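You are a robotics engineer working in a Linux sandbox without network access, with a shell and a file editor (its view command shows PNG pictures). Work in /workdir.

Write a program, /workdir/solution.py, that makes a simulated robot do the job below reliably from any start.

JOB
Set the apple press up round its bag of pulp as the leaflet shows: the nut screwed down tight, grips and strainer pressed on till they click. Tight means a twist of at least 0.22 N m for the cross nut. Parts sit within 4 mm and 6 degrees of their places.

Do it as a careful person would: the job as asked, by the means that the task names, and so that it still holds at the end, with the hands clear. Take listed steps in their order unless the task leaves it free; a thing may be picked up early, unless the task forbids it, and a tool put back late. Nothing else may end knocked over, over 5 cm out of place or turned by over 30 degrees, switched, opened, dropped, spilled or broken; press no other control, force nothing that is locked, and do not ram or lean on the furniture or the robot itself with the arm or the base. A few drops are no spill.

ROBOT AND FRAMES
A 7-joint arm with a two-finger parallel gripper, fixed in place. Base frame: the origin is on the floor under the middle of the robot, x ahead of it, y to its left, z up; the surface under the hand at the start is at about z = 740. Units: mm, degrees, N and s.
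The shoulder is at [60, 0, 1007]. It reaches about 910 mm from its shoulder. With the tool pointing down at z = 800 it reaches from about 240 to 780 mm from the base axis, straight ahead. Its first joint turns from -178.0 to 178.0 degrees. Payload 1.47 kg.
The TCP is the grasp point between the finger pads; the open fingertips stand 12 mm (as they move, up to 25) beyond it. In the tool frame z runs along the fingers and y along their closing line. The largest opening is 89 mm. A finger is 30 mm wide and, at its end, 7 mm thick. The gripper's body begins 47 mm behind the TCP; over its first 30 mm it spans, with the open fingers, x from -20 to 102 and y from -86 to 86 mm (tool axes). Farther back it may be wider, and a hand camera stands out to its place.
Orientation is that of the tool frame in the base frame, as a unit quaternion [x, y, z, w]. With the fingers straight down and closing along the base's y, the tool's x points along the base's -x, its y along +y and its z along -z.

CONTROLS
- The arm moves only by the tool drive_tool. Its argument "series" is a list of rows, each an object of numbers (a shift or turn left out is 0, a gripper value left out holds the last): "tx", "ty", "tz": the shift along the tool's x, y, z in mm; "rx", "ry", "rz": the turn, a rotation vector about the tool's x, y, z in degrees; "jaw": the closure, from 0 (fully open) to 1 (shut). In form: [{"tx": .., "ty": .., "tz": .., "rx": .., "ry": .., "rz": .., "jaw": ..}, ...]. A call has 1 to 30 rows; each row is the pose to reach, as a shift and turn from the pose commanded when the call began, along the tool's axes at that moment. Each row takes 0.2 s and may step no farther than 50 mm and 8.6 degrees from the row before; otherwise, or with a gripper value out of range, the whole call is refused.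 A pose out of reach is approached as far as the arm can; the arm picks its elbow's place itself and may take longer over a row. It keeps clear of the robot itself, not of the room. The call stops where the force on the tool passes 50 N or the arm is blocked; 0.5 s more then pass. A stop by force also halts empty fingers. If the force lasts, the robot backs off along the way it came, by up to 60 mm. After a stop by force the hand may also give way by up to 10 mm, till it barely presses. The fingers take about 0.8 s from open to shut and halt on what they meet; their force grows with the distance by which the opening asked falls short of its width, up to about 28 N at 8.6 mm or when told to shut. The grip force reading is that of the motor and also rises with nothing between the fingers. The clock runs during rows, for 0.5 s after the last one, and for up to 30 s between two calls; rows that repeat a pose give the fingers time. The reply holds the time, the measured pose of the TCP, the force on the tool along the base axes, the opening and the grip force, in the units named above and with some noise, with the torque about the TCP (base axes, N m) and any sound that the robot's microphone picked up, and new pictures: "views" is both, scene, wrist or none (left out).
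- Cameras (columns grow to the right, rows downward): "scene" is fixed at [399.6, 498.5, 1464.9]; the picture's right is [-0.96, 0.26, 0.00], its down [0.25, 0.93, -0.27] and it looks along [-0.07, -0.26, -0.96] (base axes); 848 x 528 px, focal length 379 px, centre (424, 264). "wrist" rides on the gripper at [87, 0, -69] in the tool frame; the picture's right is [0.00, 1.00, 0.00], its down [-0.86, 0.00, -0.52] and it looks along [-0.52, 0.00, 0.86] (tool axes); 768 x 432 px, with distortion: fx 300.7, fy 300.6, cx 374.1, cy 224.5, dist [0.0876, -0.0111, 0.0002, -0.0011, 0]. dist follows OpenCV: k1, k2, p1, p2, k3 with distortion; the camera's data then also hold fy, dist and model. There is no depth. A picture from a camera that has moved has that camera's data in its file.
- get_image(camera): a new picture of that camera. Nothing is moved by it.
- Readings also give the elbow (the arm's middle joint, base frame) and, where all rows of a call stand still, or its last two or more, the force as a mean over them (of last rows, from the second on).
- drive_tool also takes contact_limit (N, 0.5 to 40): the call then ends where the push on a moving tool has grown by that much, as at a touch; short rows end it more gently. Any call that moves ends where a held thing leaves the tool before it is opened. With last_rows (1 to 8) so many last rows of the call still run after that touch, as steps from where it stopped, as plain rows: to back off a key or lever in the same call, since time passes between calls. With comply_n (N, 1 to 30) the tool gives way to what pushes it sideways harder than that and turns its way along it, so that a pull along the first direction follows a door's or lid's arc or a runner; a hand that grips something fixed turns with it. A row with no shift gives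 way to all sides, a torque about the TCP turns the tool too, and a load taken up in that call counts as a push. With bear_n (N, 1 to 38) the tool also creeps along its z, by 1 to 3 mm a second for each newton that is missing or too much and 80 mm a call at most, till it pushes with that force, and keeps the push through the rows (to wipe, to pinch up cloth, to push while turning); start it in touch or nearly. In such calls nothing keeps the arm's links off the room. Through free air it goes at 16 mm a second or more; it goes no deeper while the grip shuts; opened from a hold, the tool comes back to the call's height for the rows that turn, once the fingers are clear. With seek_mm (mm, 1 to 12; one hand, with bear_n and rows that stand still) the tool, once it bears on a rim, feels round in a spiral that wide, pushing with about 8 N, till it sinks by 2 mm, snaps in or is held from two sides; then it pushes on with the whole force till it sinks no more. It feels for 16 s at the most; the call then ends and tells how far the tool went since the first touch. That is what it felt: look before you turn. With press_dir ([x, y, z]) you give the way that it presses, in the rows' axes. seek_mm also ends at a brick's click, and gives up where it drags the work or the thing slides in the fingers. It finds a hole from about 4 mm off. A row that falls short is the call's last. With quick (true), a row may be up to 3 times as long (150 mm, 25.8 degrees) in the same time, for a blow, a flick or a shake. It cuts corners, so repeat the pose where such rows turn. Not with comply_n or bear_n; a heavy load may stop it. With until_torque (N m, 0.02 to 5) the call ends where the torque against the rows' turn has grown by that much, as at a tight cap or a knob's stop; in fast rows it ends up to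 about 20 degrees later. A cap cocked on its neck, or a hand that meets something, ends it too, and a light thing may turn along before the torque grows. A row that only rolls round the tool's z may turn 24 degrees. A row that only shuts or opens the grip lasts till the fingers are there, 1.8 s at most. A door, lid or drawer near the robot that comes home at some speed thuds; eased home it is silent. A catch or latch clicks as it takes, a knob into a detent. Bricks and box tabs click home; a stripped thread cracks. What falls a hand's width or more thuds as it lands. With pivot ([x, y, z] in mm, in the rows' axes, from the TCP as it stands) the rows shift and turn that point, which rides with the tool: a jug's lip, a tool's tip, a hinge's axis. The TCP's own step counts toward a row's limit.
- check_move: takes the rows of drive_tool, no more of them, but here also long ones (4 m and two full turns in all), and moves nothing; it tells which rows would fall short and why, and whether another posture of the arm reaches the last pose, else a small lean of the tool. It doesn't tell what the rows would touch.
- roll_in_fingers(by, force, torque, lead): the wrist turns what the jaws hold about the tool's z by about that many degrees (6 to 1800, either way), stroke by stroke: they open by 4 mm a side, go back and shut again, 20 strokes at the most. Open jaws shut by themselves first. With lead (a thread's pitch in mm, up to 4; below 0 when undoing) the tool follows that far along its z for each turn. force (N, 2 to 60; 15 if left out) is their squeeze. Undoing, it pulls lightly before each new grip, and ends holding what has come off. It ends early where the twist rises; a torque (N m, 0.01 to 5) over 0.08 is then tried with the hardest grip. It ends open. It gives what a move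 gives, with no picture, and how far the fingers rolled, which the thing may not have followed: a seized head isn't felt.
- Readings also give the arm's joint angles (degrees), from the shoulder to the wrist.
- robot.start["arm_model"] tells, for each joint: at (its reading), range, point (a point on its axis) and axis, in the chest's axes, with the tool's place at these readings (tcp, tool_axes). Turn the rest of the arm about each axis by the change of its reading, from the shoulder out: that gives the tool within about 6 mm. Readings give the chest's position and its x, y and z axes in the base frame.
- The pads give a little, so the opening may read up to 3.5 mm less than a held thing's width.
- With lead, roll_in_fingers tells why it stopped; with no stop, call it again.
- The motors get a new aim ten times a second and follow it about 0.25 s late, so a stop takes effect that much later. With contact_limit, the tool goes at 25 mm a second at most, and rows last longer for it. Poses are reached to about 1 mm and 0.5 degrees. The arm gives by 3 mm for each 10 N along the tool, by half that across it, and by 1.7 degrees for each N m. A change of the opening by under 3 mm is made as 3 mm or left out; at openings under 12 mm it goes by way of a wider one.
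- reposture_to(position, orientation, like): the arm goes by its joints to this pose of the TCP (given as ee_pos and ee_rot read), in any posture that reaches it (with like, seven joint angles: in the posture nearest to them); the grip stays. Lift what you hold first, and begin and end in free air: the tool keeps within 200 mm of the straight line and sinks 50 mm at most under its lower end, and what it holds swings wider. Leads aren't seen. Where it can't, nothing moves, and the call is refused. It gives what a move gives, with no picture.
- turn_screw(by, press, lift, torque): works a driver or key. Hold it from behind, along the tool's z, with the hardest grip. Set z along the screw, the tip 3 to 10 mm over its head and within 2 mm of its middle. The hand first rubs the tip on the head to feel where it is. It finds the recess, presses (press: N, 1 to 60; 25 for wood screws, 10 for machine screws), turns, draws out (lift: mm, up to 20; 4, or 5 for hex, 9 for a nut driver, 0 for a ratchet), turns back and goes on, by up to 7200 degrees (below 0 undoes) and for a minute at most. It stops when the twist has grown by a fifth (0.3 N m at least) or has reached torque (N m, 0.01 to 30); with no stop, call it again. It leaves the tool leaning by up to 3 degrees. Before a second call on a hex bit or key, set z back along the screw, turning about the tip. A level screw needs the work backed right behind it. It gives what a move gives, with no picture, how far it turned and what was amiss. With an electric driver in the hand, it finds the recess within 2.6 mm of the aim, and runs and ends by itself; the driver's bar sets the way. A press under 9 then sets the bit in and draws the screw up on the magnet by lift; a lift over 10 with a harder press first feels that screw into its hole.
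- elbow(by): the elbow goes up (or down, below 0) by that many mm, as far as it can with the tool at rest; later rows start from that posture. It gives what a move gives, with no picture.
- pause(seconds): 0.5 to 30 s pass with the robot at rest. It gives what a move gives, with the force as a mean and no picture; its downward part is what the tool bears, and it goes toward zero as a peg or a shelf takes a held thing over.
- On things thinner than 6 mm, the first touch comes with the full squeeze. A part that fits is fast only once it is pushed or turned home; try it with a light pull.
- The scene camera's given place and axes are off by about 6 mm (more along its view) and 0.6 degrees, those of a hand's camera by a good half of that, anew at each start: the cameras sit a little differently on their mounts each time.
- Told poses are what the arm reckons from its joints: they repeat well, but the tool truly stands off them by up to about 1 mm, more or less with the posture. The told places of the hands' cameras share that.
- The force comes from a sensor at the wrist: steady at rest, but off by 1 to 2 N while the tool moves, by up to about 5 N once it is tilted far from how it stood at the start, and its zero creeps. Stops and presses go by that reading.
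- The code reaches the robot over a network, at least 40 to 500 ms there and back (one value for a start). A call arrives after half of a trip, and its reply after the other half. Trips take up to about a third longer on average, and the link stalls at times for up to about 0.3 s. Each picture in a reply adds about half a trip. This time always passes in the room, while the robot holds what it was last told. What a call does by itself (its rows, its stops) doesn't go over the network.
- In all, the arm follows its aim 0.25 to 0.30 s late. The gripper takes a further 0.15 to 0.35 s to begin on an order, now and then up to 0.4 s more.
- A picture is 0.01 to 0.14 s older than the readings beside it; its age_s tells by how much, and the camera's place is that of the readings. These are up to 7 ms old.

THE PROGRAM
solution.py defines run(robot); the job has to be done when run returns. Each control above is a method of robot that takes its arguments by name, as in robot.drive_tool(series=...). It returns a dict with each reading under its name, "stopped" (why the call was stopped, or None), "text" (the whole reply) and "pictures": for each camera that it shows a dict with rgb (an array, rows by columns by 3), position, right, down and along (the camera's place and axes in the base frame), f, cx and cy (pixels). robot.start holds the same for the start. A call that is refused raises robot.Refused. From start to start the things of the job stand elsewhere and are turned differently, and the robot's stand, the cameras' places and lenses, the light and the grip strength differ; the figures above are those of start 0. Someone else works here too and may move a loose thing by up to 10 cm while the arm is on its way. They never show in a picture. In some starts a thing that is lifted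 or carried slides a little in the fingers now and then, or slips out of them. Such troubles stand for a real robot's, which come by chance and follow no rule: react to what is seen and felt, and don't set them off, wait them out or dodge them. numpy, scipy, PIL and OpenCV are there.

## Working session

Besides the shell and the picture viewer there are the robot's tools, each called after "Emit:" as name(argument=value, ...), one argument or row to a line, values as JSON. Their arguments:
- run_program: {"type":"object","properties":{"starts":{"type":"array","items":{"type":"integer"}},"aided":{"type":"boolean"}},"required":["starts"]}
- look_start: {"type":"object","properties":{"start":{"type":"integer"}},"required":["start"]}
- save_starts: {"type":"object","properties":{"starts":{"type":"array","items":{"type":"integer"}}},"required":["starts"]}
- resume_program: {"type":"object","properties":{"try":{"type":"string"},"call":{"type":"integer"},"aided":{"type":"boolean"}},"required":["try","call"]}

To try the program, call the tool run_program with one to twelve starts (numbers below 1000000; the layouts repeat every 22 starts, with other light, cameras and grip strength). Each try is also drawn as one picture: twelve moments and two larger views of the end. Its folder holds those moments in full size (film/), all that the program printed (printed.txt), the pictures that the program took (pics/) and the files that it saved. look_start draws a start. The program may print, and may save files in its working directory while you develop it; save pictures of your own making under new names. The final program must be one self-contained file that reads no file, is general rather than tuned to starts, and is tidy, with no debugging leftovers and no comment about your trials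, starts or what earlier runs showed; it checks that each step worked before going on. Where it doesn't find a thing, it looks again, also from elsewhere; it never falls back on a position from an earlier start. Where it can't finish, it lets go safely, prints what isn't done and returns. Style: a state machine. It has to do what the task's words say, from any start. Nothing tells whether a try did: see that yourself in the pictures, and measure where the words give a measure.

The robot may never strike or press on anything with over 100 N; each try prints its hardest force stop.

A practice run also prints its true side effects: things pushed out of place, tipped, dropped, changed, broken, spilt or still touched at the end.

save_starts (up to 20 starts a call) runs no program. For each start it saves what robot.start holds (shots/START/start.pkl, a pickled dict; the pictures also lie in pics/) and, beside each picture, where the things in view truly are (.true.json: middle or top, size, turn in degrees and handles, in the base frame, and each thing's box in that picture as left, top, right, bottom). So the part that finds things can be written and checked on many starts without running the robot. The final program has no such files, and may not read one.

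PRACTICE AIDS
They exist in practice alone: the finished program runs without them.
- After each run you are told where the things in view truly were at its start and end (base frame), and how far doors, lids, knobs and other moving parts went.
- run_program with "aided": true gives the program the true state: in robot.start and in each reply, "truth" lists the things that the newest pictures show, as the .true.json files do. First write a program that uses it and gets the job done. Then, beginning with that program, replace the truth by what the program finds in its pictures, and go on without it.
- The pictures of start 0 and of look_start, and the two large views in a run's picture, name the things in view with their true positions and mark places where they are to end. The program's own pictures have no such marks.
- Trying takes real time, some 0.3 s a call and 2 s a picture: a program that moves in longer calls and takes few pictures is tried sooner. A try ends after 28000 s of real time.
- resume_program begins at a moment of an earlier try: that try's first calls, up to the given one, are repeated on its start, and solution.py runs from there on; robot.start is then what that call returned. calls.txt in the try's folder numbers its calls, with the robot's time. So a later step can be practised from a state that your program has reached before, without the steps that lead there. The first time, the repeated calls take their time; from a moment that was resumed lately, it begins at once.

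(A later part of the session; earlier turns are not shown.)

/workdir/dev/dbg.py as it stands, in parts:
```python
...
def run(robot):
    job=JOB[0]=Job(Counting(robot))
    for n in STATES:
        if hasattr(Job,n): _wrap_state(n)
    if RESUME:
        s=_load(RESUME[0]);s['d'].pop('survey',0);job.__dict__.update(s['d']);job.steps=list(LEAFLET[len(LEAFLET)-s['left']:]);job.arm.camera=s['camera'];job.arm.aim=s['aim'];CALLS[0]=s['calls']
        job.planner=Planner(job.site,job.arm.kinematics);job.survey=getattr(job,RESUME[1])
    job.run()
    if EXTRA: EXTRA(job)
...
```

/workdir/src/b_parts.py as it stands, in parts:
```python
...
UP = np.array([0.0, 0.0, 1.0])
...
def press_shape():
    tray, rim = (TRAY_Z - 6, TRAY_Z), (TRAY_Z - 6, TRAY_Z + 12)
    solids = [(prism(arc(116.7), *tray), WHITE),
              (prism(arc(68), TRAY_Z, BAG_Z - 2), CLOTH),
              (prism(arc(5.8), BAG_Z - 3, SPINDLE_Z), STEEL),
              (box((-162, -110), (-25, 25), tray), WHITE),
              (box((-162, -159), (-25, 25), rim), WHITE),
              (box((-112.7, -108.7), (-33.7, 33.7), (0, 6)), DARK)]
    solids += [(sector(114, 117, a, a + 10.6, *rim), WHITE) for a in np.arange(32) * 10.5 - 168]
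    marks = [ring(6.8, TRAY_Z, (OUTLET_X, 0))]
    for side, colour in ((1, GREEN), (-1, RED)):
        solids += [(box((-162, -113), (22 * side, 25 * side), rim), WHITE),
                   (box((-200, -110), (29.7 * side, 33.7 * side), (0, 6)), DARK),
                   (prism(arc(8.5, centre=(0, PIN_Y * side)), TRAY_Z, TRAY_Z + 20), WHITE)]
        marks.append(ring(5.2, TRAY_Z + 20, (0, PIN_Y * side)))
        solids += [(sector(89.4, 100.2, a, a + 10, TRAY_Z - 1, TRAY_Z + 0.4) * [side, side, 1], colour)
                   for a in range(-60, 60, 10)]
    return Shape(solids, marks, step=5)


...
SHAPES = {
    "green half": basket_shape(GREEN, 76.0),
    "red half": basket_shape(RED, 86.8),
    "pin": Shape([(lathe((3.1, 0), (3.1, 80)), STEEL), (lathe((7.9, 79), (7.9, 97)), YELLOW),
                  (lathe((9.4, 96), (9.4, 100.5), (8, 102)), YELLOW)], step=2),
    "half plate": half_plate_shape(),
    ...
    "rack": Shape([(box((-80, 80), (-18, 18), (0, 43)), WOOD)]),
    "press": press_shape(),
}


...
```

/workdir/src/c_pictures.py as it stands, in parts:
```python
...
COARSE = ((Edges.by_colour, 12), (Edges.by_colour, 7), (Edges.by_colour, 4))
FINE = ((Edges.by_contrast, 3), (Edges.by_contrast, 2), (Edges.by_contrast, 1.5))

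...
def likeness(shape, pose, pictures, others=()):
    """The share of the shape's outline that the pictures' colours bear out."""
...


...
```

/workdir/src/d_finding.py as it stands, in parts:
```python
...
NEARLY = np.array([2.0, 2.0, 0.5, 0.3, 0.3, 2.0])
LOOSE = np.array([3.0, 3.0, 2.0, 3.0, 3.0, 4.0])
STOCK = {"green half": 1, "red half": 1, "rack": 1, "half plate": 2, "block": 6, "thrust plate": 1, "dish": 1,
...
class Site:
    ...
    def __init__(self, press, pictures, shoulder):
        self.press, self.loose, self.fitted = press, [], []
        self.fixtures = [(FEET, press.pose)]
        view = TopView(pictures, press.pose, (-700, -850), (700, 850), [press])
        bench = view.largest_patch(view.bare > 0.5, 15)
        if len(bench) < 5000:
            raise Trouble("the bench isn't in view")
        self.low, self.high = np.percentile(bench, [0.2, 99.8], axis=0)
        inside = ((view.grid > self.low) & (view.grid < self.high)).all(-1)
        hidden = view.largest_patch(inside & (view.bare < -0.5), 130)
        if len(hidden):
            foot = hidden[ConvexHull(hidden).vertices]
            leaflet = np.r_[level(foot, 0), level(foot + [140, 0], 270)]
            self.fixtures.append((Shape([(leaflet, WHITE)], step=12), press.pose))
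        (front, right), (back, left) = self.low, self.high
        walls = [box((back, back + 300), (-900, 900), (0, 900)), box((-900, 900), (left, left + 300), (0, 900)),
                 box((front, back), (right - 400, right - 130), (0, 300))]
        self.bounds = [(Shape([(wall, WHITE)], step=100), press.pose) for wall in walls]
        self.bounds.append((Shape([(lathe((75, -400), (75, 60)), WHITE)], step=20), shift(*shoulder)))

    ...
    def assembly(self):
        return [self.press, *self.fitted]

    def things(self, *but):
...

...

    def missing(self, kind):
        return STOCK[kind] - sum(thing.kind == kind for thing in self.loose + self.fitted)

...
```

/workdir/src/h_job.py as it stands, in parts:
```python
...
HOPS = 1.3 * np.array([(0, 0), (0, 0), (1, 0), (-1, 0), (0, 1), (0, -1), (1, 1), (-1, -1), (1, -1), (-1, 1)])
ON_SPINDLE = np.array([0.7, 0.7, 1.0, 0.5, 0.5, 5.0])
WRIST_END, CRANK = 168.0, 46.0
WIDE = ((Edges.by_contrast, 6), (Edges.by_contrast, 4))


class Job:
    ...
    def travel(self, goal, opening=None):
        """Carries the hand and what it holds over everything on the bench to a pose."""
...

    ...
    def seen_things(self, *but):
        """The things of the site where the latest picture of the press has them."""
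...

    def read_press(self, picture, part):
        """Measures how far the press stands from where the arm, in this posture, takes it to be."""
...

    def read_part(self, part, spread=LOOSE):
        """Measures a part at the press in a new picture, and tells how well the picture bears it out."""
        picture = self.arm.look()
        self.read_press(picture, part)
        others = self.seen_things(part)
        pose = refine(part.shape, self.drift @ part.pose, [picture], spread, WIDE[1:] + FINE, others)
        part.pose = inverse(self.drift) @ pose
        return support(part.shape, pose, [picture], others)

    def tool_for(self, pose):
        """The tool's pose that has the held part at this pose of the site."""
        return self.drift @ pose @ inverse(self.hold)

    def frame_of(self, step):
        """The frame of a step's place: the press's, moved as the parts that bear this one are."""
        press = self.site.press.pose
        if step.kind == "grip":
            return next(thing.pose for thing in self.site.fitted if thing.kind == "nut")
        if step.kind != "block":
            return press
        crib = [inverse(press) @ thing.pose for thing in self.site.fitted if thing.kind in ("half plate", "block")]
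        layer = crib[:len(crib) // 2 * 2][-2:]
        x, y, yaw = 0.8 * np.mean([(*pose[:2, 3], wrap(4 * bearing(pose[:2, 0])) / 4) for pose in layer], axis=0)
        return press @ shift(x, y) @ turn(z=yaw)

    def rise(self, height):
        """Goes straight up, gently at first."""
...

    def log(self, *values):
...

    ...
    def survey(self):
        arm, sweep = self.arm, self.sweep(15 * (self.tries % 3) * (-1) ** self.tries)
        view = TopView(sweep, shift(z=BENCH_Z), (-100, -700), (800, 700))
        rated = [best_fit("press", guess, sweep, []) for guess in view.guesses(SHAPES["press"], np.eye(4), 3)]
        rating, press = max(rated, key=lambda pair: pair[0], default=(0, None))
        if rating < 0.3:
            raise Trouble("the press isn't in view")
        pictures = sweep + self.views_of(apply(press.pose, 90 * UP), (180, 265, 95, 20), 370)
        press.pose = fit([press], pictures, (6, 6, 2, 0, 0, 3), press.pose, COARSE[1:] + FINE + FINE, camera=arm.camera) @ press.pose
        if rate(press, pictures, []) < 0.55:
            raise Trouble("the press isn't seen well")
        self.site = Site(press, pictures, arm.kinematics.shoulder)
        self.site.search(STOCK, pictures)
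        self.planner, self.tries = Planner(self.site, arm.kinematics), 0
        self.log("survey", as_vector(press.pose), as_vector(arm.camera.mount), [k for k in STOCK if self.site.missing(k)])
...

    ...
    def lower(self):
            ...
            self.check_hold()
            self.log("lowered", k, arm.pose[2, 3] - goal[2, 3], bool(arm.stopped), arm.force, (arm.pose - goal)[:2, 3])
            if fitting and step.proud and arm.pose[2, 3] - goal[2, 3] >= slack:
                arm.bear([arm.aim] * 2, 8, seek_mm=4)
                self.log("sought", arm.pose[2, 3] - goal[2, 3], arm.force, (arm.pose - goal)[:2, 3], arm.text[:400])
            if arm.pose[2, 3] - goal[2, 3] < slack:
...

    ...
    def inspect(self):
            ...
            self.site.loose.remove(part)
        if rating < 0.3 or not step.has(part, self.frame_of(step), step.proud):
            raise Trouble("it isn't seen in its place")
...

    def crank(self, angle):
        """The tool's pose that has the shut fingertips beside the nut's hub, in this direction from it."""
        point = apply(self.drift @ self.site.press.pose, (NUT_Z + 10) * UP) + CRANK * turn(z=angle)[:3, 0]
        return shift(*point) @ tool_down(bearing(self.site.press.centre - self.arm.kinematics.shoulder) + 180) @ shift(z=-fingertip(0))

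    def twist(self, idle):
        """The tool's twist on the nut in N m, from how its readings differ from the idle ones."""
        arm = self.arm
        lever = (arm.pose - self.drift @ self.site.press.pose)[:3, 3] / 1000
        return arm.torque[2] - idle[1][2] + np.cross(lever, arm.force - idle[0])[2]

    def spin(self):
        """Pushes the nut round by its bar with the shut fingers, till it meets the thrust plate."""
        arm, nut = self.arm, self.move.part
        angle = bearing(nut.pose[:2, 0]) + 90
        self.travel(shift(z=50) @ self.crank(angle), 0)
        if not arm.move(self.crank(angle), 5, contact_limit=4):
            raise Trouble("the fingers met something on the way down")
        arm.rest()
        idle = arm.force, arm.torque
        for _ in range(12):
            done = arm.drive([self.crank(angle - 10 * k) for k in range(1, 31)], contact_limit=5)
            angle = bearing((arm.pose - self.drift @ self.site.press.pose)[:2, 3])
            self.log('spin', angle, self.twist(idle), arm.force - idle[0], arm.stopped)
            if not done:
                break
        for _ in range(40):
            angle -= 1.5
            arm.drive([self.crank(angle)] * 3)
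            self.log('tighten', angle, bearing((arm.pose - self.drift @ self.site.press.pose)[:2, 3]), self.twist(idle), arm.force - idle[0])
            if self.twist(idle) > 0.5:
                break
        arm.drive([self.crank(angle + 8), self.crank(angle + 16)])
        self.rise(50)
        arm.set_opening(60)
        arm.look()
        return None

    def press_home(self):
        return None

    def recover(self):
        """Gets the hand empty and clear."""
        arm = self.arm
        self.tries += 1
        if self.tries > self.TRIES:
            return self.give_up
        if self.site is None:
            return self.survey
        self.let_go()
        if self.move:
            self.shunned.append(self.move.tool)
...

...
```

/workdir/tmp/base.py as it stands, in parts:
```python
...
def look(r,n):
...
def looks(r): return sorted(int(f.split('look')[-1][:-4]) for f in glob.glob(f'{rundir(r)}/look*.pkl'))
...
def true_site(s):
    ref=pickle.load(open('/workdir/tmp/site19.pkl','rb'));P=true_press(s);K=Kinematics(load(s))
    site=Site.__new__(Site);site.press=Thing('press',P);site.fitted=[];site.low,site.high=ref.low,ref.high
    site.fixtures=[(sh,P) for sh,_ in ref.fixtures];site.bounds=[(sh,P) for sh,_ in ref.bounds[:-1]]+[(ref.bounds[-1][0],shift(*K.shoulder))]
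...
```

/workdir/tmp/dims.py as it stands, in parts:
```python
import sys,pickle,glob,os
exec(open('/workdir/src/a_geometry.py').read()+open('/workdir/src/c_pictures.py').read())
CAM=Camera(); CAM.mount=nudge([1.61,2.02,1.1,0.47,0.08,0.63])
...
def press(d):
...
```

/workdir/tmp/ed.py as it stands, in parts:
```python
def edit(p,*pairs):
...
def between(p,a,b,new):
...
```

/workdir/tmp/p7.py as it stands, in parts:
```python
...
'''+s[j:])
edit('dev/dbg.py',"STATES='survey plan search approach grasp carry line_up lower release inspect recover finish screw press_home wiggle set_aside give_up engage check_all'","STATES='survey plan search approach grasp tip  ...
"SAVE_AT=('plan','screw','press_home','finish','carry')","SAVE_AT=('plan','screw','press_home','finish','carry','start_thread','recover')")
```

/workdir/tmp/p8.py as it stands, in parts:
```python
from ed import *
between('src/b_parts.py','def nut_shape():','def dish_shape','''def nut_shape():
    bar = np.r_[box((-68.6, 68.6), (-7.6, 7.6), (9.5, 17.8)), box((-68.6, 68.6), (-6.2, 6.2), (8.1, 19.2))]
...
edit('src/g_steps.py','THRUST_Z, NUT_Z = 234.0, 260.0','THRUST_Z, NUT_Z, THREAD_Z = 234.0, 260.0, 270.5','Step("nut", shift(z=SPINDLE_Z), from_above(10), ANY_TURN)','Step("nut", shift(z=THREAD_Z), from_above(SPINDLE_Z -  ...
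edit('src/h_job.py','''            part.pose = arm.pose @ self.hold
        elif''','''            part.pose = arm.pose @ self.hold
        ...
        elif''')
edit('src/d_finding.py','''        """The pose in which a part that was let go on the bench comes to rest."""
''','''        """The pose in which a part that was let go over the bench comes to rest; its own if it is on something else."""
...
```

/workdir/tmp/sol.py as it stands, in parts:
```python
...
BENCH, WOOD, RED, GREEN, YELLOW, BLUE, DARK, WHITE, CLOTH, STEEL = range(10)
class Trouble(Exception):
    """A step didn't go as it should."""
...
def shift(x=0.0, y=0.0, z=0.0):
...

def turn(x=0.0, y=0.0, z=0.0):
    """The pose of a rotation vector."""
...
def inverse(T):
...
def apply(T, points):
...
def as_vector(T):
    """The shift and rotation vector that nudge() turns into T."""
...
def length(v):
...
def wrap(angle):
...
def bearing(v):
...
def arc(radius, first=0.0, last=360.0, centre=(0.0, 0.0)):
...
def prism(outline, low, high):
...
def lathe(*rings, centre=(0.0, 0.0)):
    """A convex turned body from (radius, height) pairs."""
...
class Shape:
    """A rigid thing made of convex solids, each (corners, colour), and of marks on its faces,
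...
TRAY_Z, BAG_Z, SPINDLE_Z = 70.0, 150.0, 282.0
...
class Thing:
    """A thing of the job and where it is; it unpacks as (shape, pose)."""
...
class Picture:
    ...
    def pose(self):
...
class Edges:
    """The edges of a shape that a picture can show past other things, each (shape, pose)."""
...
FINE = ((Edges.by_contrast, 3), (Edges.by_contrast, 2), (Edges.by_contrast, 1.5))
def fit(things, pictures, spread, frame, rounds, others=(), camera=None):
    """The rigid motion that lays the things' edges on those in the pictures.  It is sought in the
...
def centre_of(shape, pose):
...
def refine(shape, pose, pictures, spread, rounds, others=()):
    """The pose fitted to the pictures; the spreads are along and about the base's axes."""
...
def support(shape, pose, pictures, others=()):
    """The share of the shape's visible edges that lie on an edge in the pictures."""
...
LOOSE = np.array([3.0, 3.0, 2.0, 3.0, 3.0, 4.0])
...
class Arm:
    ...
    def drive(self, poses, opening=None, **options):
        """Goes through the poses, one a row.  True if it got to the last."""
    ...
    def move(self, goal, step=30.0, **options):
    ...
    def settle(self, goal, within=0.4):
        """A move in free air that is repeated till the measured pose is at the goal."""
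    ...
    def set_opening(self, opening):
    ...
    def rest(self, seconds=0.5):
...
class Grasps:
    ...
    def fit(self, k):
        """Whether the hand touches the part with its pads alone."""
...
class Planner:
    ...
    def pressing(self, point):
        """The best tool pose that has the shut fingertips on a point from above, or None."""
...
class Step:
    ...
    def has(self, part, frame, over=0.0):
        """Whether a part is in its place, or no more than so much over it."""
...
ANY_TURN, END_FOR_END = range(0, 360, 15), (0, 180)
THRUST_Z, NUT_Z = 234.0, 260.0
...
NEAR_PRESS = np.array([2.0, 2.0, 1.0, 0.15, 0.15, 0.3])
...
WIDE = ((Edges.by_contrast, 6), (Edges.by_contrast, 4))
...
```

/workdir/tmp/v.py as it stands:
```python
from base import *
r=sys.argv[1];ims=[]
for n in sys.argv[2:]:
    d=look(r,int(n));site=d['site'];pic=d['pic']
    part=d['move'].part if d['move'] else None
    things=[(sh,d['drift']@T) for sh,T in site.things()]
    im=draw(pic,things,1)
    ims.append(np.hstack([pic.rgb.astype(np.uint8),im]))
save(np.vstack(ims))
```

View /workdir/tmp/a.png

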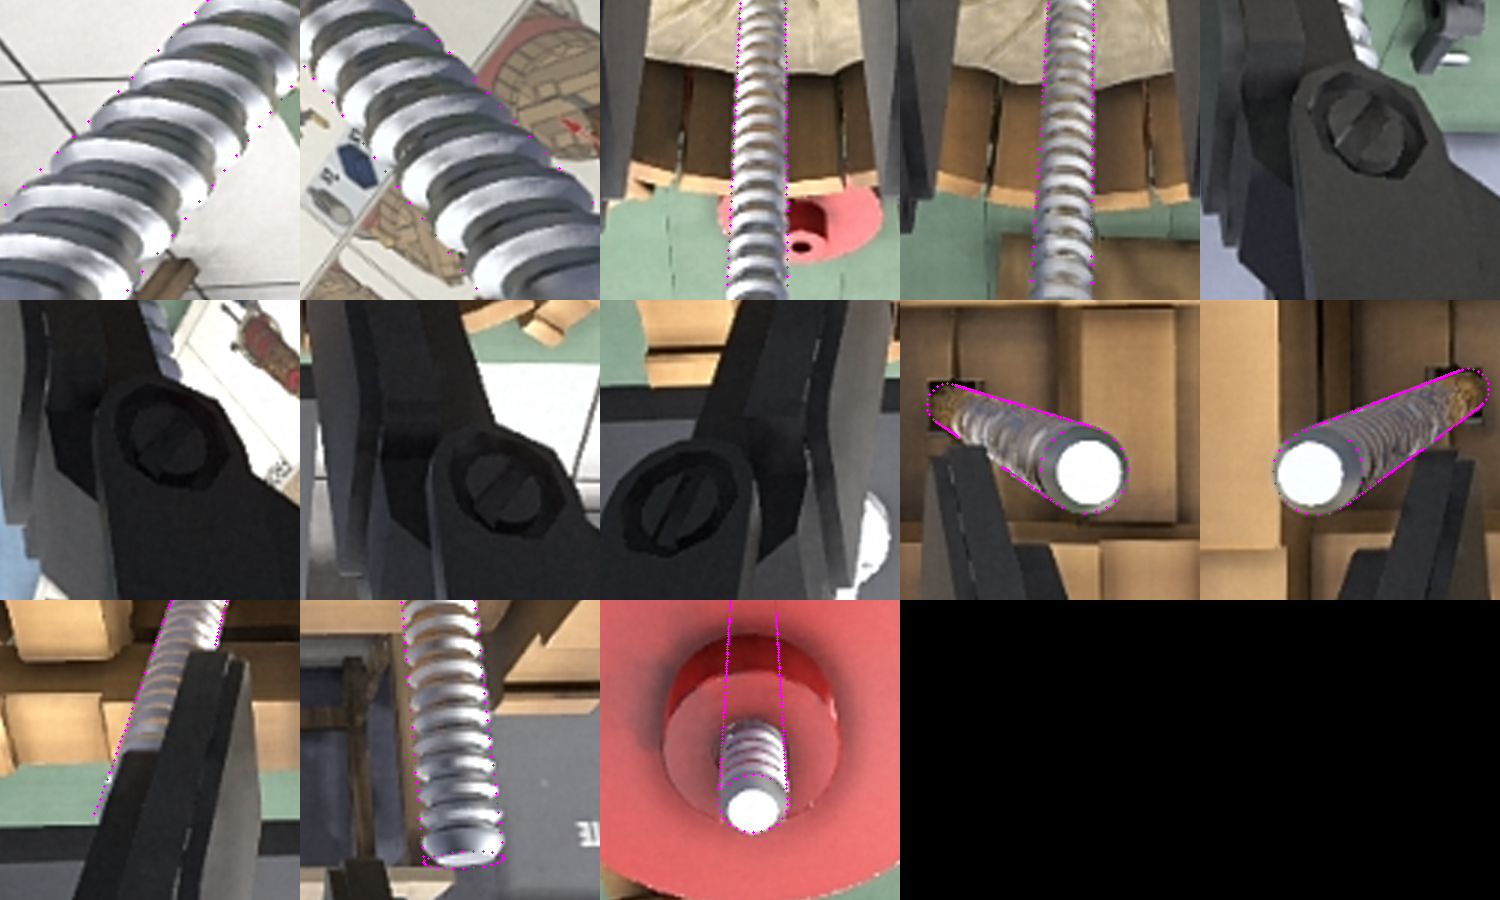

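```bash
cd /workdir/tmp; cat > t2.py <<'E'
from base import *
SP=Shape([(lathe((5.8,BAG_Z),(5.8,SPINDLE_Z-2),(4,SPINDLE_Z)),STEEL)],step=1.5)
for r in ('011_start4','011_start10'):
  A=None
  for n in looks(r):
    d=look(r,n);site=d['site'];pic=d['pic']
    if d['held'] is not None or np.hypot(*(d['tool']-site.press.pose)[:2,3])>120 or d['move'] is None: continue
    part=d['move'].part
    if A is None:
        P=site.press.pose;A=[Thing('press',shift(*apply(P,[0,0,100])-[0,0,100])@turn(z=bearing(P[:2,0])))]
    if len(A)>len(site.fitted)+1: A.pop()
    t=time.time()
    frame=A[0].pose@shift(z=BAG_Z)
    drift=fit(A,[pic],NEAR_PRESS,frame,WIDE[1:]+FINE,[(part.shape,d['drift']@part.pose)])
    others=[(sh,drift@T) for sh,T in A[1:]]+[(part.shape,d['drift']@part.pose)]
    p=refine(SP,drift@A[0].pose,[pic],np.array([1.5,1.5,.5,0,0,0]),WIDE[1:]+FINE,others)
    rel=as_vector(inverse(drift@A[0].pose)@p)[:3]
    A.append(Thing(part.kind,inverse(drift)@refine(part.shape,d['drift']@part.pose,[pic],LOOSE,WIDE[1:]+FINE,[(sh,drift@T) for sh,T in A])))
    ch=[]
    for th in A[:-1]:
        others=[(o.shape,drift@o.pose) for o in A if o is not th]
        q=refine(th.shape,drift@th.pose,[pic],np.array([.5,.5,.2,0,0,.2]),FINE,others)
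        e=Edges(pic,th.shape,q,others);su=support(th.shape,q,[pic],others)
        if su>0.6 and len(e.points)>60:
            q=inverse(drift)@q;ch.append(round(length(centre_of(th.shape,q)-th.centre),1));th.pose=q
        else: ch.append(f'({len(e.points)},{su:.1f})')
    print(r,n,part.kind,as_vector(inverse(frame)@drift@frame)[:3],'rel',rel,A[0].pose[:3,3],*ch,round(time.time()-t,1))
  for t in A[1:]: print('   ',t.kind,apply(inverse(A[0].pose),t.centre))
E
python3 t2.py
```

```text
011_start4 56 green half [-0.36 -0.08 -1.44] rel [-0.33 -0.37  0.15] [ 485.17 -102.27  739.98] (393,0.6) 0.1
011_start4 84 red half [-0.51  0.2  -0.64] rel [-0.38 -0.11  0.03] [ 485.17 -102.27  739.98] (411,0.6) 0.1 0.3
011_start4 103 pin [-0.19  0.78 -0.97] rel [-0.37 -0.75  0.08] [ 485.09 -102.57  739.97] 0.3 0.5 0.3 0.4
011_start4 123 pin [-0.18  1.99 -0.52] rel [-0.11 -0.39 -0.03] [ 485.01 -103.74  739.89] 1.1 0.7 0.4 (18,0.4) 0.4
011_start4 146 half plate [-0.12  1.75 -0.5 ] rel [-0.13 -0.24  0.01] [ 485.   -103.68  739.84] 0.1 0.1 0.4 (15,0.4) (40,0.7) 0.4
011_start4 190 half plate [-0.22  0.47 -1.04] rel [-0.1   0.11 -0.  ] [ 484.95 -103.55  739.83] 0.2 0.2 0.2 (51,0.5) (14,0.5) 0.7 0.5
011_start4 212 block [-0.49  1.29 -0.63] rel [ 0.3  -0.01  0.  ] [ 484.95 -103.55  739.83] (181,0.6) 0.2 0.1 0.2 (49,0.7) 0.5 0.8 0.5
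011_start4 233 block [-0.81  1.42 -0.68] rel [ 0.15 -0.04  0.  ] [ 485.   -103.51  739.81] 0.1 0.0 0.1 (49,0.7) 0.0 0.1 0.4 0.0 0.6
011_start4 255 block [ 0.27  0.67 -0.95] rel [-0.91  0.33 -0.03] [ 485.44 -103.67  739.78] 0.5 0.1 0.3 (54,0.6) (18,0.5) 0.4 (63,0.5) 0.3 0.4 0.6
011_start4 278 block [ 0.35  0.44 -1.38] rel [0.14 0.95 0.03] [ 485.97 -102.6   739.79] 1.1 0.0 0.3 (53,0.6) (21,0.6) 0.2 (44,0.7) 0.0 0.2 0.3 0.6
011_start4 299 block [-0.28  1.59 -1.02] rel [ 0.05 -1.49 -0.  ] [ 485.97 -102.6   739.79] (193,0.5) 0.3 0.1 (47,0.7) 0.1 0.1 (78,0.6) 0.1 (57,0.5) 0.2 0.6 0.8
011_start4 320 block [ 0.5   2.11 -1.23] rel [-0.23 -0.87  0.35] [ 485.97 -102.6   739.79] (52,0.6) (45,0.6) (70,0.6) (58,0.6) (0,0.0) (9,0.4) (41,0.4) (1,0.1) (21,0.7) 0.2 0.1 0.3 0.6
011_start4 342 thrust plate [-0.1   1.67 -0.97] rel [-0.66 -1.28  0.04] [ 485.97 -102.6   739.79] (137,0.6) 0.1 0.0 (50,0.7) (51,0.7) (52,0.7) (19,0.5) (29,0.8) (26,0.8) (36,0.6) (70,0.6) (90,0.6) 0.2 0.9
    green half [ 37.55  -0.59 122.85]
    red half [-41.06  -0.54 122.54]
    pin [ -0.95  99.46 128.54]
    pin [ -1.47 -99.6  127.91]
    half plate [ 35.45  -0.73 168.82]
    half plate [-38.89  -0.43 168.59]
    block [ -1.64  37.07 190.47]
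    block [ -1.58 -38.85 191.34]
    block [-38.69  -1.02 207.74]
    block [ 36.9   -1.64 207.8 ]
    block [ -2.5  -38.99 222.8 ]
    block [ -0.7   37.7  223.27]
    thrust plate [ -2.4  -0.3 247. ]
011_start10 55 green half [ 0.22 -0.45 -0.33] rel [-0.26 -0.18  0.17] [379.4  447.12 739.27] (475,0.6) 0.1
011_start10 82 red half [0.27 1.09 0.14] rel [-0.26 -0.35  0.01] [379.4  447.12 739.27] (448,0.6) 0.5 0.3
011_start10 105 pin [ 0.18 -0.74 -0.55] rel [-0.17 -0.45  0.05] [379.19 447.22 739.24] 0.2 0.3 0.3 0.3
011_start10 126 pin [ 0.23  0.42 -2.26] rel [-0.28 -0.96  0.01] [379.22 446.95 739.21] 0.3 0.2 0.5 (0,0.0) 0.3
011_start10 148 half plate [-0.43  1.3  -0.06] rel [ 0.05 -0.34 -0.01] [379.42 446.92 739.19] 0.2 0.2 (386,0.6) (15,0.6) (66,0.5) 0.4
011_start10 176 half plate [ 0.07 -1.09 -0.53] rel [-0.19  0.15 -0.  ] [379.42 446.92 739.19] (294,0.6) 0.3 (376,0.5) (65,0.6) (14,0.5) 0.6 0.5
011_start10 197 block [-0.27 -0.21 -1.91] rel [-0.04  0.01  0.02] [379.46 446.59 739.15] 0.3 0.1 (180,0.6) 0.1 (60,0.6) 0.2 0.6 0.5
011_start10 220 block [-1.15  0.17 -1.16] rel [ 0.18  0.1  -0.  ] [379.5  446.71 739.12] 0.1 0.3 (130,0.6) (48,0.6) 0.3 0.2 0.2 0.2 0.6
    green half [ 39.24   0.83 122.98]
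    red half [-39.74   0.25 122.23]
    pin [ -0.08 100.65 128.37]
    pin [  0.72 -99.55 130.62]
    half plate [ 36.47  -0.52 169.  ]
    half plate [-38.45  -0.28 168.57]
    block [ -0.78  37.08 191.49]
    block [ -0.61 -37.99 191.33]
```

```bash
cd /workdir; cat > tmp/e1.py <<'E'
from ed import *
edit('src/b_parts.py','''              (prism(arc(5.8), BAG_Z - 3, SPINDLE_Z), STEEL),
''','','''    "press": press_shape(),
''','''    "press": press_shape(),
    "spindle": Shape([(lathe((5.8, BAG_Z - 3), (5.8, SPINDLE_Z - 2), (4, SPINDLE_Z)), STEEL)], step=2),
''')
edit('src/d_finding.py','''        self.press, self.loose, self.fitted = press, [], []
''','''        self.press, self.spindle, self.loose, self.fitted = press, Thing("spindle", press.pose), [], []
''','''(-700, -850), (700, 850), [press])''','''(-700, -850), (700, 850), self.assembly)''',
'''        return [self.press, *self.fitted]
''','''        return [self.press, self.spindle, *self.fitted]
''','''    def missing(self, kind):''','''    def refresh(self, picture, drift):
        """Measures anew those things of the assembly that a picture shows well: a part may shift as the next goes on."""
        for thing in self.assembly:
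            others = [(shape, drift @ pose) for shape, pose in self.things(thing)]
            pose = refine(thing.shape, drift @ thing.pose, [picture], SLIGHTLY, WIDE[1:] + FINE, others)
            if len(Edges(picture, thing.shape, pose, others).points) > 30 and support(thing.shape, pose, [picture], others) > 0.55:
                thing.pose = inverse(drift) @ pose

    def missing(self, kind):''','''LOOSE = np.array''','''SLIGHTLY = np.array([0.6, 0.6, 0.2, 0.0, 0.0, 0.2])
LOOSE = np.array''')
edit('src/c_pictures.py','''FINE = ((''','''WIDE = ((Edges.by_contrast, 6), (Edges.by_contrast, 4))
FINE = ((''')
edit('src/h_job.py','''WIDE = ((Edges.by_contrast, 6), (Edges.by_contrast, 4))
''','',
'''ON_SPINDLE = np.array([0.7, 0.7, 1.0, 0.5, 0.5, 5.0])
WRIST_END, CRANK = 168.0, 46.0
''','''ON_SPINDLE = np.array([1.5, 1.5, 5.0, 0.5, 0.5, 6.0])
WRIST_END, CRANK, TIGHT = 168.0, 46.0, 0.38
''',
'''        press.pose = fit([press], pictures, (6, 6, 2, 0, 0, 3), press.pose, COARSE[1:] + FINE + FINE, camera=arm.camera) @ press.pose
''','''        upright = shift(*press.pose[:3, 3]) @ turn(z=bearing(press.pose[:2, 0]))
        press.pose = fit([(press.shape, upright), (SHAPES["spindle"], upright)], pictures, (6, 6, 2, 0, 0, 3), upright,
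                         COARSE[1:] + FINE + FINE, camera=arm.camera) @ upright
''',
'''        if step.kind != "block":
''','''        if step.kind in ("thrust plate", "nut"):
            return self.site.spindle.pose
        if step.kind != "block":
''','''            if fitting and step.proud and arm.pose[2, 3] - goal[2, 3] >= slack:''','''            if fitting and step.turns is ANY_TURN and k and arm.pose[2, 3] - goal[2, 3] >= slack:''',
'''(arm.pose - goal)[:2, 3], arm.text[:400])''','''(arm.pose - goal)[:2, 3])''')
between('src/h_job.py','    def read_part(self','    def tool_for(self','''    def read_part(self, part):
        """Measures a part at the press in a new picture, and tells how well the picture bears it out."""
        picture = self.arm.look()
        self.read_press(picture, part)
        others, guesses, spread = self.seen_things(part), [self.drift @ part.pose], LOOSE
        if part.kind == "nut" and self.steps[0].kind == "nut" and length((part.pose - self.site.spindle.pose)[:2, 3]) < 5:
            guesses = [self.drift @ self.site.spindle.pose @ shift(z=NUT_Z + height) @ turn(z=angle)
                       for height in (0, 5, 10) for angle in range(0, 180, 6)]
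            guesses, spread = sorted(guesses, key=lambda pose: -likeness(part.shape, pose, [picture], others))[:4], ON_SPINDLE
        poses = [refine(part.shape, guess, [picture], spread, WIDE[len(guesses) == 1:] + FINE, others) for guess in guesses]
        rating, pose = max(((support(part.shape, pose, [picture], others), pose) for pose in poses), key=lambda pair: pair[0])
        part.pose = inverse(self.drift) @ pose
        self.site.refresh(picture, self.drift)
        return rating

''')
between('src/h_job.py','    def spin(self','    def recover(self','''    def spin(self):
        """Pushes the nut round by its bar with the shut fingers, slowly as it gets stiff, till it is tight."""
        arm = self.arm
        angle = first = bearing(self.move.part.pose[:2, 0]) + 90
        self.travel(shift(z=50) @ self.crank(angle), 0)
        if not arm.move(self.crank(angle), 5, contact_limit=4):
            raise Trouble("the fingers met something on the way down")
        arm.rest()
        idle, wary = (arm.force, arm.torque), 0
        while self.twist(idle) < TIGHT:
            if first - angle > 10 * 360:
                raise Trouble("the thread doesn't take it")
            if wary > 0 or self.twist(idle) > 0.12:
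                angle, wary = angle - 3, wary - 1
                arm.drive([self.crank(angle)] * 3)
            else:
                stopped = not arm.drive([self.crank(angle - 10 * k) for k in range(1, 16)], contact_limit=5)
                angle += wrap(bearing((arm.aim - self.drift @ self.site.spindle.pose)[:2, 3]) - angle)
                wary = 6 * stopped
            self.log('spin', first - angle, self.twist(idle), arm.force - idle[0], bool(arm.stopped))
        arm.drive([self.crank(angle + back) for back in (5, 10, 15, 20, 25)])
        self.rise(50)
        arm.set_opening(60)
        self.fastened = True
        return self.inspect

    def press_home(self):
        """Presses on the part with the shut fingers till it clicks."""
        arm, part = self.arm, self.move.part
        tool = self.planner.pressing(apply(part.pose, part.shape.high[2] * UP))
        if tool is None:
            raise Trouble("the fingers can't get at it")
        self.travel(shift(z=35) @ tool, 0)
        self.read_press(arm.look(), part)
        tool = self.drift @ tool
        arm.settle(shift(z=6) @ tool)
        arm.move(shift(z=-6) @ tool, 1.2, contact_limit=4)
        self.log("touch", (arm.pose - tool)[:3, 3], arm.force, arm.stopped)
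        for k in range(16):
            arm.drive([shift(z=-1.5) @ arm.aim] * 3)
            self.log("push", (arm.aim - tool)[2, 3], (arm.pose - tool)[:3, 3], arm.force, arm.stopped)
            if arm.force[2] > 42:
                break
        self.rise(50)
        arm.set_opening(50)
        self.fastened = True
        return self.inspect

''')
edit('src/h_job.py','point = apply(self.drift @ self.site.press.pose, (NUT_Z + 10) * UP)','point = apply(self.drift @ self.site.spindle.pose, (NUT_Z + 10) * UP)',
'lever = (arm.pose - self.drift @ self.site.press.pose)','lever = (arm.pose - self.drift @ self.site.spindle.pose)',
'not step.has(part, self.frame_of(step), step.proud):','not step.has(part, self.frame_of(step), step.proud * (not self.fastened)):')
edit('dev/dbg.py',"        job.planner=Planner","        if not hasattr(job.site,'spindle'): job.site.spindle=Thing('spindle',job.site.press.pose)\n        job.planner=Planner")
edit('tmp/base.py',"site.fitted=[];","site.fitted=[];site.spindle=Thing('spindle',P);")
E
cd tmp; python3 e1.py; cd ..; echo "RESUME=('/workdir/runs/015_start4/st380.pkl','spin')" > dev/x.py; ./build.sh dev/dbg.py dev/x.py
```

```text
1861 solution.py
```

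Emit:
resume_program(
  try="015_start4",
  call=380,
)

```text
start 4: the program ran to its end; ended at 1467 s after 310 calls; force stops 0; side effects: none; picture: runs/017_start4/film.png
truly, at the start (base frame, mm): half plate middle [440.0, -324.0, 758.0], turned -90.0 degrees; half plate middle [566.0, -327.0, 758.0], turned -86.0 degrees; press block middle [269.0, -90.0, 752.0], turned -98.0 degrees; press block middle [286.0, -270.0, 752.0], turned -36.0 degrees; press block middle [308.0, -360.0, 752.0], turned 2.0 degrees; press block middle [279.0, -408.0, 752.0], turned -4.0 degrees; press block middle [364.0, -482.0, 752.0], turned 33.0 degrees; press block middle [324.0, -611.0, 752.0], turned -68.0 degrees; thrust plate middle [509.0, -507.0, 753.0], turned -91.0 degrees; blue juice dish middle [304.0, 116.0, 762.0], turned 22.0 degrees; green basket half middle [662.0, 141.0, 792.0], turned -161.0 degrees; red basket half middle [435.0, 141.0, 792.0], turned 88.0 degrees; basket pin middle [449.0, 333.0, 795.0], turned -90.0 degrees; basket pin middle [504.0, 333.0, 795.0], turned -90.0 degrees; cross nut middle [280.0, 297.0, 755.0], turned -94.0 degrees; outlet strainer middle [395.0, 333.0, 791.0], turned -90.0 degrees
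truly, at the end (base frame, mm): half plate middle [522.0, -102.0, 908.0], turned -90.0 degrees; half plate middle [447.0, -102.0, 908.0], turned 90.0 degrees; press block middle [486.0, -63.0, 962.0], turned 0.0 degrees; press block middle [485.0, -140.0, 962.0], turned 0.0 degrees; press block middle [447.0, -102.0, 946.0], turned -90.0 degrees; press block middle [523.0, -102.0, 946.0], turned -90.0 degrees; press block middle [485.0, -140.0, 930.0], turned 180.0 degrees; press block middle [485.0, -64.0, 930.0], turned 0.0 degrees; thrust plate middle [484.0, -102.0, 987.0], turned -52.0 degrees; blue juice dish middle [319.0, -102.0, 762.0], turned 91.0 degrees; green basket half middle [523.0, -102.0, 862.0], turned -90.0 degrees; red basket half middle [447.0, -102.0, 862.0], turned 90.0 degrees; basket pin middle [485.0, -200.0, 868.0], turned 136.0 degrees; basket pin middle [485.0, -2.0, 868.0], turned -29.0 degrees; cross nut middle [485.0, -102.0, 1020.0], turned 113.0 degrees; outlet strainer middle [347.0, -102.0, 818.0], turned 76.0 degrees
dish: it has slid too far in the fingers
The press is set up.
```

```bash
cd /workdir; grep -v 'look ' $(ls -d runs/*/ | tail -1)log.txt | cut -c1-150 | grep -v '^   spin' | head -150
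```

```text
spin #380 t0 w0
inspect #412 t906 w128
   press [0.3 1.7 -0.4 -0.1 0.1 -0.1]
   placed 0.72 [0.4 -1.9 1.2 0.0 0.1 111.5]
plan #413 t906 w131
   plan grip shift it on the bench 2.34 [232.0 -501.3 750.8] [3.9 -0.7 22.0] [0.00 0.00]
approach #413 t906 w131
   seen 0.88 [0.80 0.44 0.08]
grasp #417 t917 w138
   grasp 43.60 44.00 [0.39 -0.20 -0.83 0.32 0.06 -0.30] [0.60 -0.30 0.40]
lift #421 t927 w145
   lifted 43.60 [0.40 -0.20 -0.40] [0.02 0.06 0.00]
   hold 0.82 1 [-0.04 -0.15 0.60 -0.16 -0.03 0.13]
carry #423 t929 w150
line_up #426 t940 w163
   hold 0.89 1 [0.32 -0.10 -0.94 0.06 -0.10 -0.00]
lower #430 t944 w169
   lowered 0 1.01 True [0.40 0.00 0.00] [0.31 -0.17]
release #432 t949 w175
plan #434 t953 w178
   plan grip fit it 3.18 [271.2 -401.0 751.9] [-2.1 0.0 18.3] [0.77 -0.64]
approach #434 t953 w179
   seen 0.91 [-2.7 0.1 -0.0]
grasp #438 t961 w185
   grasp 23.10 24.00 [-0.20 -0.46 -0.56 -0.11 -0.13 -0.04] [1.4 0.1 -0.4]
lift #443 t972 w191
   lifted 23.10 [0.7 0.1 -1.4] [0.04 -0.01 0.03]
   hold 0.79 1 [0.3 -0.5 1.2 -0.3 1.9 -0.4]
carry #445 t974 w196
line_up #449 t985 w208
   hold 0.90 1 [-0.1 -0.2 -0.1 0.0 -1.5 -0.0]
   press [-0.4 1.9 -0.7 -0.1 -0.1 0.1]
lower #453 t990 w215
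   lowered 0 14.16 True [0.10 -0.60 -0.10] [0.96 0.53]
   hold 0.92 1 [-0.09 -0.04 0.13 0.06 -0.25 0.04]
   press [-0.4 2.0 -0.8 -0.1 0.0 0.1]
   lowered 1 -1.76 True [0.40 -0.10 0.70] [0.33 0.19]
release #461 t1004 w236
inspect #463 t1008 w239
   press [-0.1 1.9 -1.1 -0.0 0.0 0.2]
   placed 0.86 [-0.4 1.0 2.5 0.6 0.2 -165.0]
press_home #464 t1008 w241
   press [0.4 2.0 -0.6 -0.1 0.2 0.1]
   touch [0.08 0.69 -0.69] [0.4 -0.6 1.1] stopped in row 9: the force on the tool changed by as much as was asked; the commanded pose now lies on the 
   push -2.19 [0.08 0.69 -0.79] [0.4 -0.4 2.9] None
   push -3.69 [0.28 0.59 -0.79] [0.1 -0.4 5.9] None
   push -5.19 [0.08 0.89 -0.89] [0.6 -0.7 7.3] None
   push -6.69 [0.7 0.7 -1.1] [-0.3 -0.3 10.4] None
   push -8.19 [0.5 1.0 -1.1] [0.3 -0.6 11.5] None
   push -9.69 [0.5 0.7 -1.2] [0.2 0.0 14.1] None
      drive_tool.heard: snap
   push -11.19 [0.2 0.6 -2.0] [-0.2 0.0 14.4] None
   push -12.69 [0.3 0.7 -2.0] [-1.8 -1.0 17.5] None
   push -14.19 [0.3 0.6 -2.0] [-1.0 0.2 18.9] None
   push -15.69 [0.3 0.6 -2.0] [-1.9 0.5 22.1] None
   push -17.19 [0.3 0.7 -2.0] [-2.4 0.7 23.7] None
   push -18.69 [0.3 0.7 -2.1] [-3.0 0.8 26.7] None
   push -20.19 [0.4 0.8 -2.1] [-3.7 0.9 28.3] None
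   push -21.69 [0.6 1.0 -2.1] [-4.4 1.2 31.2] None
   push -23.19 [1.0 1.4 -2.2] [-5.0 1.1 32.9] None
   push -24.69 [1.2 1.5 -2.2] [-4.9 2.2 35.7] None
inspect #488 t1051 w311
   press [0.4 1.9 -0.8 -0.1 -0.1 -0.1]
   placed 0.85 [-0.6 0.1 1.4 1.3 1.3 -165.1]
plan #489 t1051 w314
   plan grip shift it on the bench 1.57 [599.3 -519.0 752.1] [0.9 -0.5 35.9] [0.94 0.34]
approach #489 t1051 w314
   seen 0.89 [-0.30 -0.20 0.02]
grasp #492 t1059 w320
   grasp 23.70 24.00 [0.03 -0.04 0.02 0.16 0.18 -0.12] [-0.40 -0.30 0.50]
lift #496 t1068 w327
   lifted 23.70 [0.10 -0.60 0.60] [0.11 0.03 0.01]
   hold 0.88 1 [-0.79 -0.47 0.37 -0.02 0.73 0.35]
carry #498 t1071 w332
line_up #501 t1081 w343
   hold 0.87 1 [-0.02 -0.11 -0.05 0.01 -0.06 0.07]
lower #505 t1086 w349
   lowered 0 -0.04 True [0.00 -0.50 -0.70] [-0.12 -0.12]
release #507 t1091 w354
plan #509 t1095 w358
   plan grip fit it 3.13 [330.8 -360.8 751.9] [-1.8 1.0 18.3] [0.77 -0.64]
approach #509 t1095 w358
   seen 0.91 [1.8 -0.5 -0.0]
grasp #513 t1103 w365
   grasp 23.10 24.00 [0.24 -0.03 -0.42 -0.17 -0.04 -0.16] [0.50 -0.50 0.90]
lift #517 t1112 w371
   lifted 23.10 [0.50 -0.20 0.60] [0.06 -0.01 -0.06]
   hold 0.90 1 [0.25 -0.63 0.99 0.31 0.00 -0.09]
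carry #519 t1115 w376
line_up #522 t1122 w384
   hold 0.87 1 [0.24 -0.08 -0.20 0.01 -0.16 -0.02]
   press [0.10 -0.04 -0.18 -0.02 -0.03 -0.19]
lower #526 t1127 w390
   lowered 0 6.22 True [1.1 0.5 -1.5] [-0.24 0.79]
   hold 0.89 1 [-0.00 -0.02 -0.00 -0.03 0.16 -0.03]
   press [-0.03 0.05 -0.44 -0.01 -0.02 -0.23]
   lowered 1 13.16 True [0.10 0.70 -1.00] [-0.53 0.75]
      drive_tool.the tool went since the first touch: [1.6, 0.6, -0.4]
   sought -3.34 [3.4 4.7 5.7] [1.3 1.4]
release #534 t1158 w458
inspect #536 t1162 w463
   press [-0.22 -0.04 0.11 0.02 -0.15 0.07]
   placed 0.92 [0.3 -0.3 1.4 0.0 0.1 -58.1]
press_home #537 t1162 w465
   press [0.3 1.8 -0.6 0.1 -0.1 0.1]
   touch [0.33 -0.82 0.19] [-0.50 -0.50 0.60] stopped in row 9: the force on the tool changed by as much as was asked; the commanded pose now lies on 
   push -1.31 [0.23 -0.72 0.09] [-0.8 -0.4 3.5] None
   push -2.81 [0.53 -0.82 -0.01] [-0.8 -0.5 5.1] None
   push -4.31 [0.33 -0.52 -0.01] [-0.3 -0.7 6.3] None
   push -5.81 [0.83 -0.62 -0.11] [-1.2 -0.2 9.1] None
   push -7.31 [0.63 -0.42 -0.11] [-1.0 -0.4 10.4] None
      drive_tool.heard: snap
   push -8.81 [0.3 -0.3 -1.1] [-1.5 -0.4 11.9] None
   push -10.31 [0.3 -0.3 -1.1] [-0.9 -0.3 13.0] None
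   push -11.81 [0.4 -0.3 -1.1] [-1.6 -0.1 16.1] None
   push -13.31 [0.5 -0.2 -1.1] [-1.9 -0.2 17.3] None
   push -14.81 [0.5 -0.2 -1.1] [-2.8 0.2 20.1] None
   push -16.31 [0.5 -0.3 -1.1] [-2.3 1.2 21.5] None
   push -17.81 [0.7 -0.2 -1.1] [-3.7 0.7 24.4] None
   push -19.31 [0.7 -0.2 -1.1] [-3.6 1.8 25.7] None
   push -20.81 [0.8 -0.1 -1.1] [-4.4 2.2 28.5] None
   push -22.31 [0.73 -0.02 -0.91] [-4.6 2.3 30.1] None
   push -23.81 [1.0 0.1 -0.9] [-4.9 2.5 32.8] None
inspect #563 t1208 w534
   press [0.0 1.6 -0.3 0.0 -0.1 0.1]
   placed 0.91 [-0.3 -1.8 0.9 1.2 -0.3 -57.8]
plan #564 t1208 w536
   plan dish fit it 3.05 [301.9 115.7 761.7] [29.4 0.0 26.1] [0.17 -0.98]
approach #564 t1208 w538
   seen 0.75 [0.7 1.1 -0.1]
grasp #567 t1217 w545
   grasp 56.00 56.00 [-0.02 0.22 -0.08 0.02 0.01 0.23] [-1.00 -0.50 1.00]
lift #570 t1225 w551
   lifted 56.00 [0.10 0.10 -0.80] [-0.04 0.01 0.00]
   hold 0.61 8 [-1.3 -0.5 0.8 -0.0 1.0 0.3]
carry #572 t1228 w555
line_up #575 t1237 w565
   hold 0.47 8 [1.1 0.1 -0.4 0.2 -17.3 -0.3]
   press [-0.00 -0.00 0.00 0.00 -0.00 0.00]
   TROUBLE it has slid too far in the fingers
recover #576 t1237 w566
search #582 t1255 w585
plan #594 t1280 w603
   plan dish fit it 3.12 [300.3 118.3 762.0] [-29.4 0.0 26.1] [0.17 -0.98]
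approach #594 t1280 w604
   seen 0.70 [0.3 -2.7 -0.1]
grasp #598 t1289 w610
   grasp 56.00 56.00 [-0.29 -0.09 -0.17 0.00 -0.08 -0.23] [0.20 -0.20 -0.40]
lift #602 t1298 w616
   lifted 56.00 [0.2 0.2 -1.4] [0.00 0.05 0.01]
```

```bash
cd /workdir; grep -v 'look ' runs/017_start4/log.txt | cut -c1-130 | grep -v '^   spin' | tail -n +151; grep '^   spin' runs/017_start4/log.txt | tail -14
```

```text
   hold 0.68 8 [1.5 -0.5 2.5 0.0 -2.7 0.1]
carry #604 t1301 w620
line_up #607 t1314 w632
   hold 0.63 1 [0.54 -0.12 -0.87 0.11 0.42 0.13]
   press [-0.15 0.55 0.00 0.01 0.00 -0.03]
lower #612 t1322 w641
   lowered 0 2.65 True [0.30 -0.30 -0.90] [-0.87 -0.18]
   hold 0.60 1 [0.43 -0.06 -0.55 0.21 -0.28 0.13]
   press [-0.15 0.26 -0.14 -0.00 -0.01 -0.02]
   lowered 1 2.87 True [0.10 -0.30 0.40] [0.15 0.16]
   lowered 2 3.47 True [-0.40 -0.10 0.80] [-0.15 0.16]
   lowered 3 3.68 True [-0.50 -0.10 0.70] [0.45 0.36]
   lowered 4 2.57 True [0.10 0.20 -0.10] [-0.15 -0.74]
   lowered 5 3.47 True [-0.50 -0.20 0.50] [0.35 0.36]
   lowered 6 2.66 True [0.20 0.20 0.40] [-0.25 -0.64]
   lowered 7 2.38 True [-0.30 0.00 0.30] [-0.1 1.1]
release #633 t1356 w674
inspect #635 t1360 w677
   press [-0.61 0.10 0.40 -0.02 -0.01 -0.00]
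   placed 0.82 [-1.3 0.6 1.1 0.2 -1.1 0.5]
plan #636 t1360 w678
   plan strainer fit it 2.18 [394.5 332.6 791.5] [-0.0 -0.0 23.0] [-0.00 -1.00]
approach #636 t1360 w680
   seen 0.65 [-0.20 0.41 -0.02]
grasp #640 t1372 w686
   grasp 27.20 27.60 [0.83 -0.29 -0.49 0.33 0.30 0.11] [-0.10 -0.30 0.30]
lift #643 t1379 w689
   lifted 27.20 [-0.30 -0.60 0.20] [0.09 -0.05 0.01]
   hold 0.75 1 [-0.23 -0.36 0.10 0.28 -0.77 0.00]
carry #645 t1382 w692
line_up #648 t1392 w699
   hold 0.73 1 [0.05 -0.19 0.07 0.15 -0.72 -0.00]
   press [-0.56 0.58 0.18 0.02 -0.05 0.23]
lower #652 t1397 w704
   lowered 0 5.18 True [1.6 -1.3 -0.9] [1.2 -0.2]
   hold 0.75 1 [0.2 -0.1 0.0 0.1 -1.2 -0.0]
   press [-0.49 0.49 0.24 0.04 -0.03 0.21]
   lowered 1 5.86 True [1.2 -0.1 -0.1] [0.90 -0.04]
      drive_tool.the tool went since the first touch: [0.0, 0.7, 0.0]
      STOP drive_tool: stopped in row 2: it sank and bears again, or is held from two sides; the commanded pose is now the measure
   sought -3.64 [-0.2 -2.1 1.2] [1.2 0.8]
release #662 t1419 w724
inspect #664 t1423 w727
   press [0.3 1.1 0.3 -0.1 0.1 0.3]
   placed 0.85 [1.2 0.7 0.2 -1.0 0.1 164.8]
press_home #665 t1423 w729
   press [-0.1 1.0 0.3 -0.0 0.0 0.4]
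   touch [-0.08 -0.14 0.71] [-0.1 -0.7 1.4] stopped in row 8: the force on the tool changed by as much as was asked; the commanded
   push -0.79 [0.62 -0.24 0.61] [-0.8 0.0 4.6] None
   push -2.29 [0.72 -0.24 0.61] [-1.2 -0.4 6.5] None
   push -3.79 [1.0 -0.3 0.5] [-3.3 -0.2 11.1] None
   push -5.29 [1.1 -0.5 0.5] [-4.3 0.3 13.7] None
   push -6.79 [1.5 -0.6 0.6] [-5.0 0.6 15.8] None
   push -8.29 [1.7 -0.6 0.4] [-5.3 0.3 19.3] None
      drive_tool.heard: snap
   push -9.79 [0.62 -0.54 -0.59] [-8.5 0.7 21.9] None
   push -11.29 [0.72 -0.54 -0.59] [-10.3 2.6 26.0] None
   push -12.79 [0.72 -0.54 -0.59] [-11.4 3.0 28.7] None
   push -14.29 [0.72 -0.54 -0.59] [-13.5 4.0 33.3] None
   push -15.79 [0.72 -0.64 -0.69] [-14.6 4.1 35.6] None
   push -17.29 [0.82 -0.64 -0.69] [-16.7 4.7 40.4] None
   push -18.79 [0.82 -0.74 -0.69] [-18.0 5.2 42.9] None
inspect #688 t1463 w766
   press [0.12 0.93 0.14 -0.01 0.04 0.31]
   placed 0.82 [0.9 0.2 -0.4 -1.2 -0.6 165.0]
plan #689 t1463 w767
finish #689 t1463 w767
   spin 1649.16 0.01 [-0.40 0.10 -0.10] False
   spin 1799.99 0.03 [0.80 -0.50 -0.40] False
   spin 1949.19 0.02 [-0.60 0.10 -0.70] False
   spin 2090.75 -0.00 [0.00 0.20 -0.30] True
   spin 2093.75 0.02 [0.30 0.30 -0.60] False
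   spin 2096.75 0.06 [1.1 1.3 -0.6] False
   spin 2099.75 0.21 [3.4 4.0 0.5] False
   spin 2102.75 0.24 [2.2 6.1 0.8] False
   spin 2105.75 0.25 [2.8 7.0 1.1] False
   spin 2108.75 0.25 [3.5 7.3 1.4] False
   spin 2111.75 0.29 [5.7 6.8 1.5] False
   spin 2114.75 0.32 [5.5 8.5 1.6] False
   spin 2117.75 0.34 [6.8 8.0 -0.2] False
   spin 2120.75 0.40 [7.9 9.3 -1.0] False
```

View /workdir/runs/017_start4/film.png

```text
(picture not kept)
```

```bash
cd /workdir/tmp; grep -n 'look ' ../runs/017_start4/log.txt | awk '{print $3}' | awk '$1>564' | tr '\n' ' '; python3 v.py 017_start4 572 576 608 636
```

```text
567 572 576 586 590 594 598 604 608 616 636 640 645 649 656 665 669 689 
```

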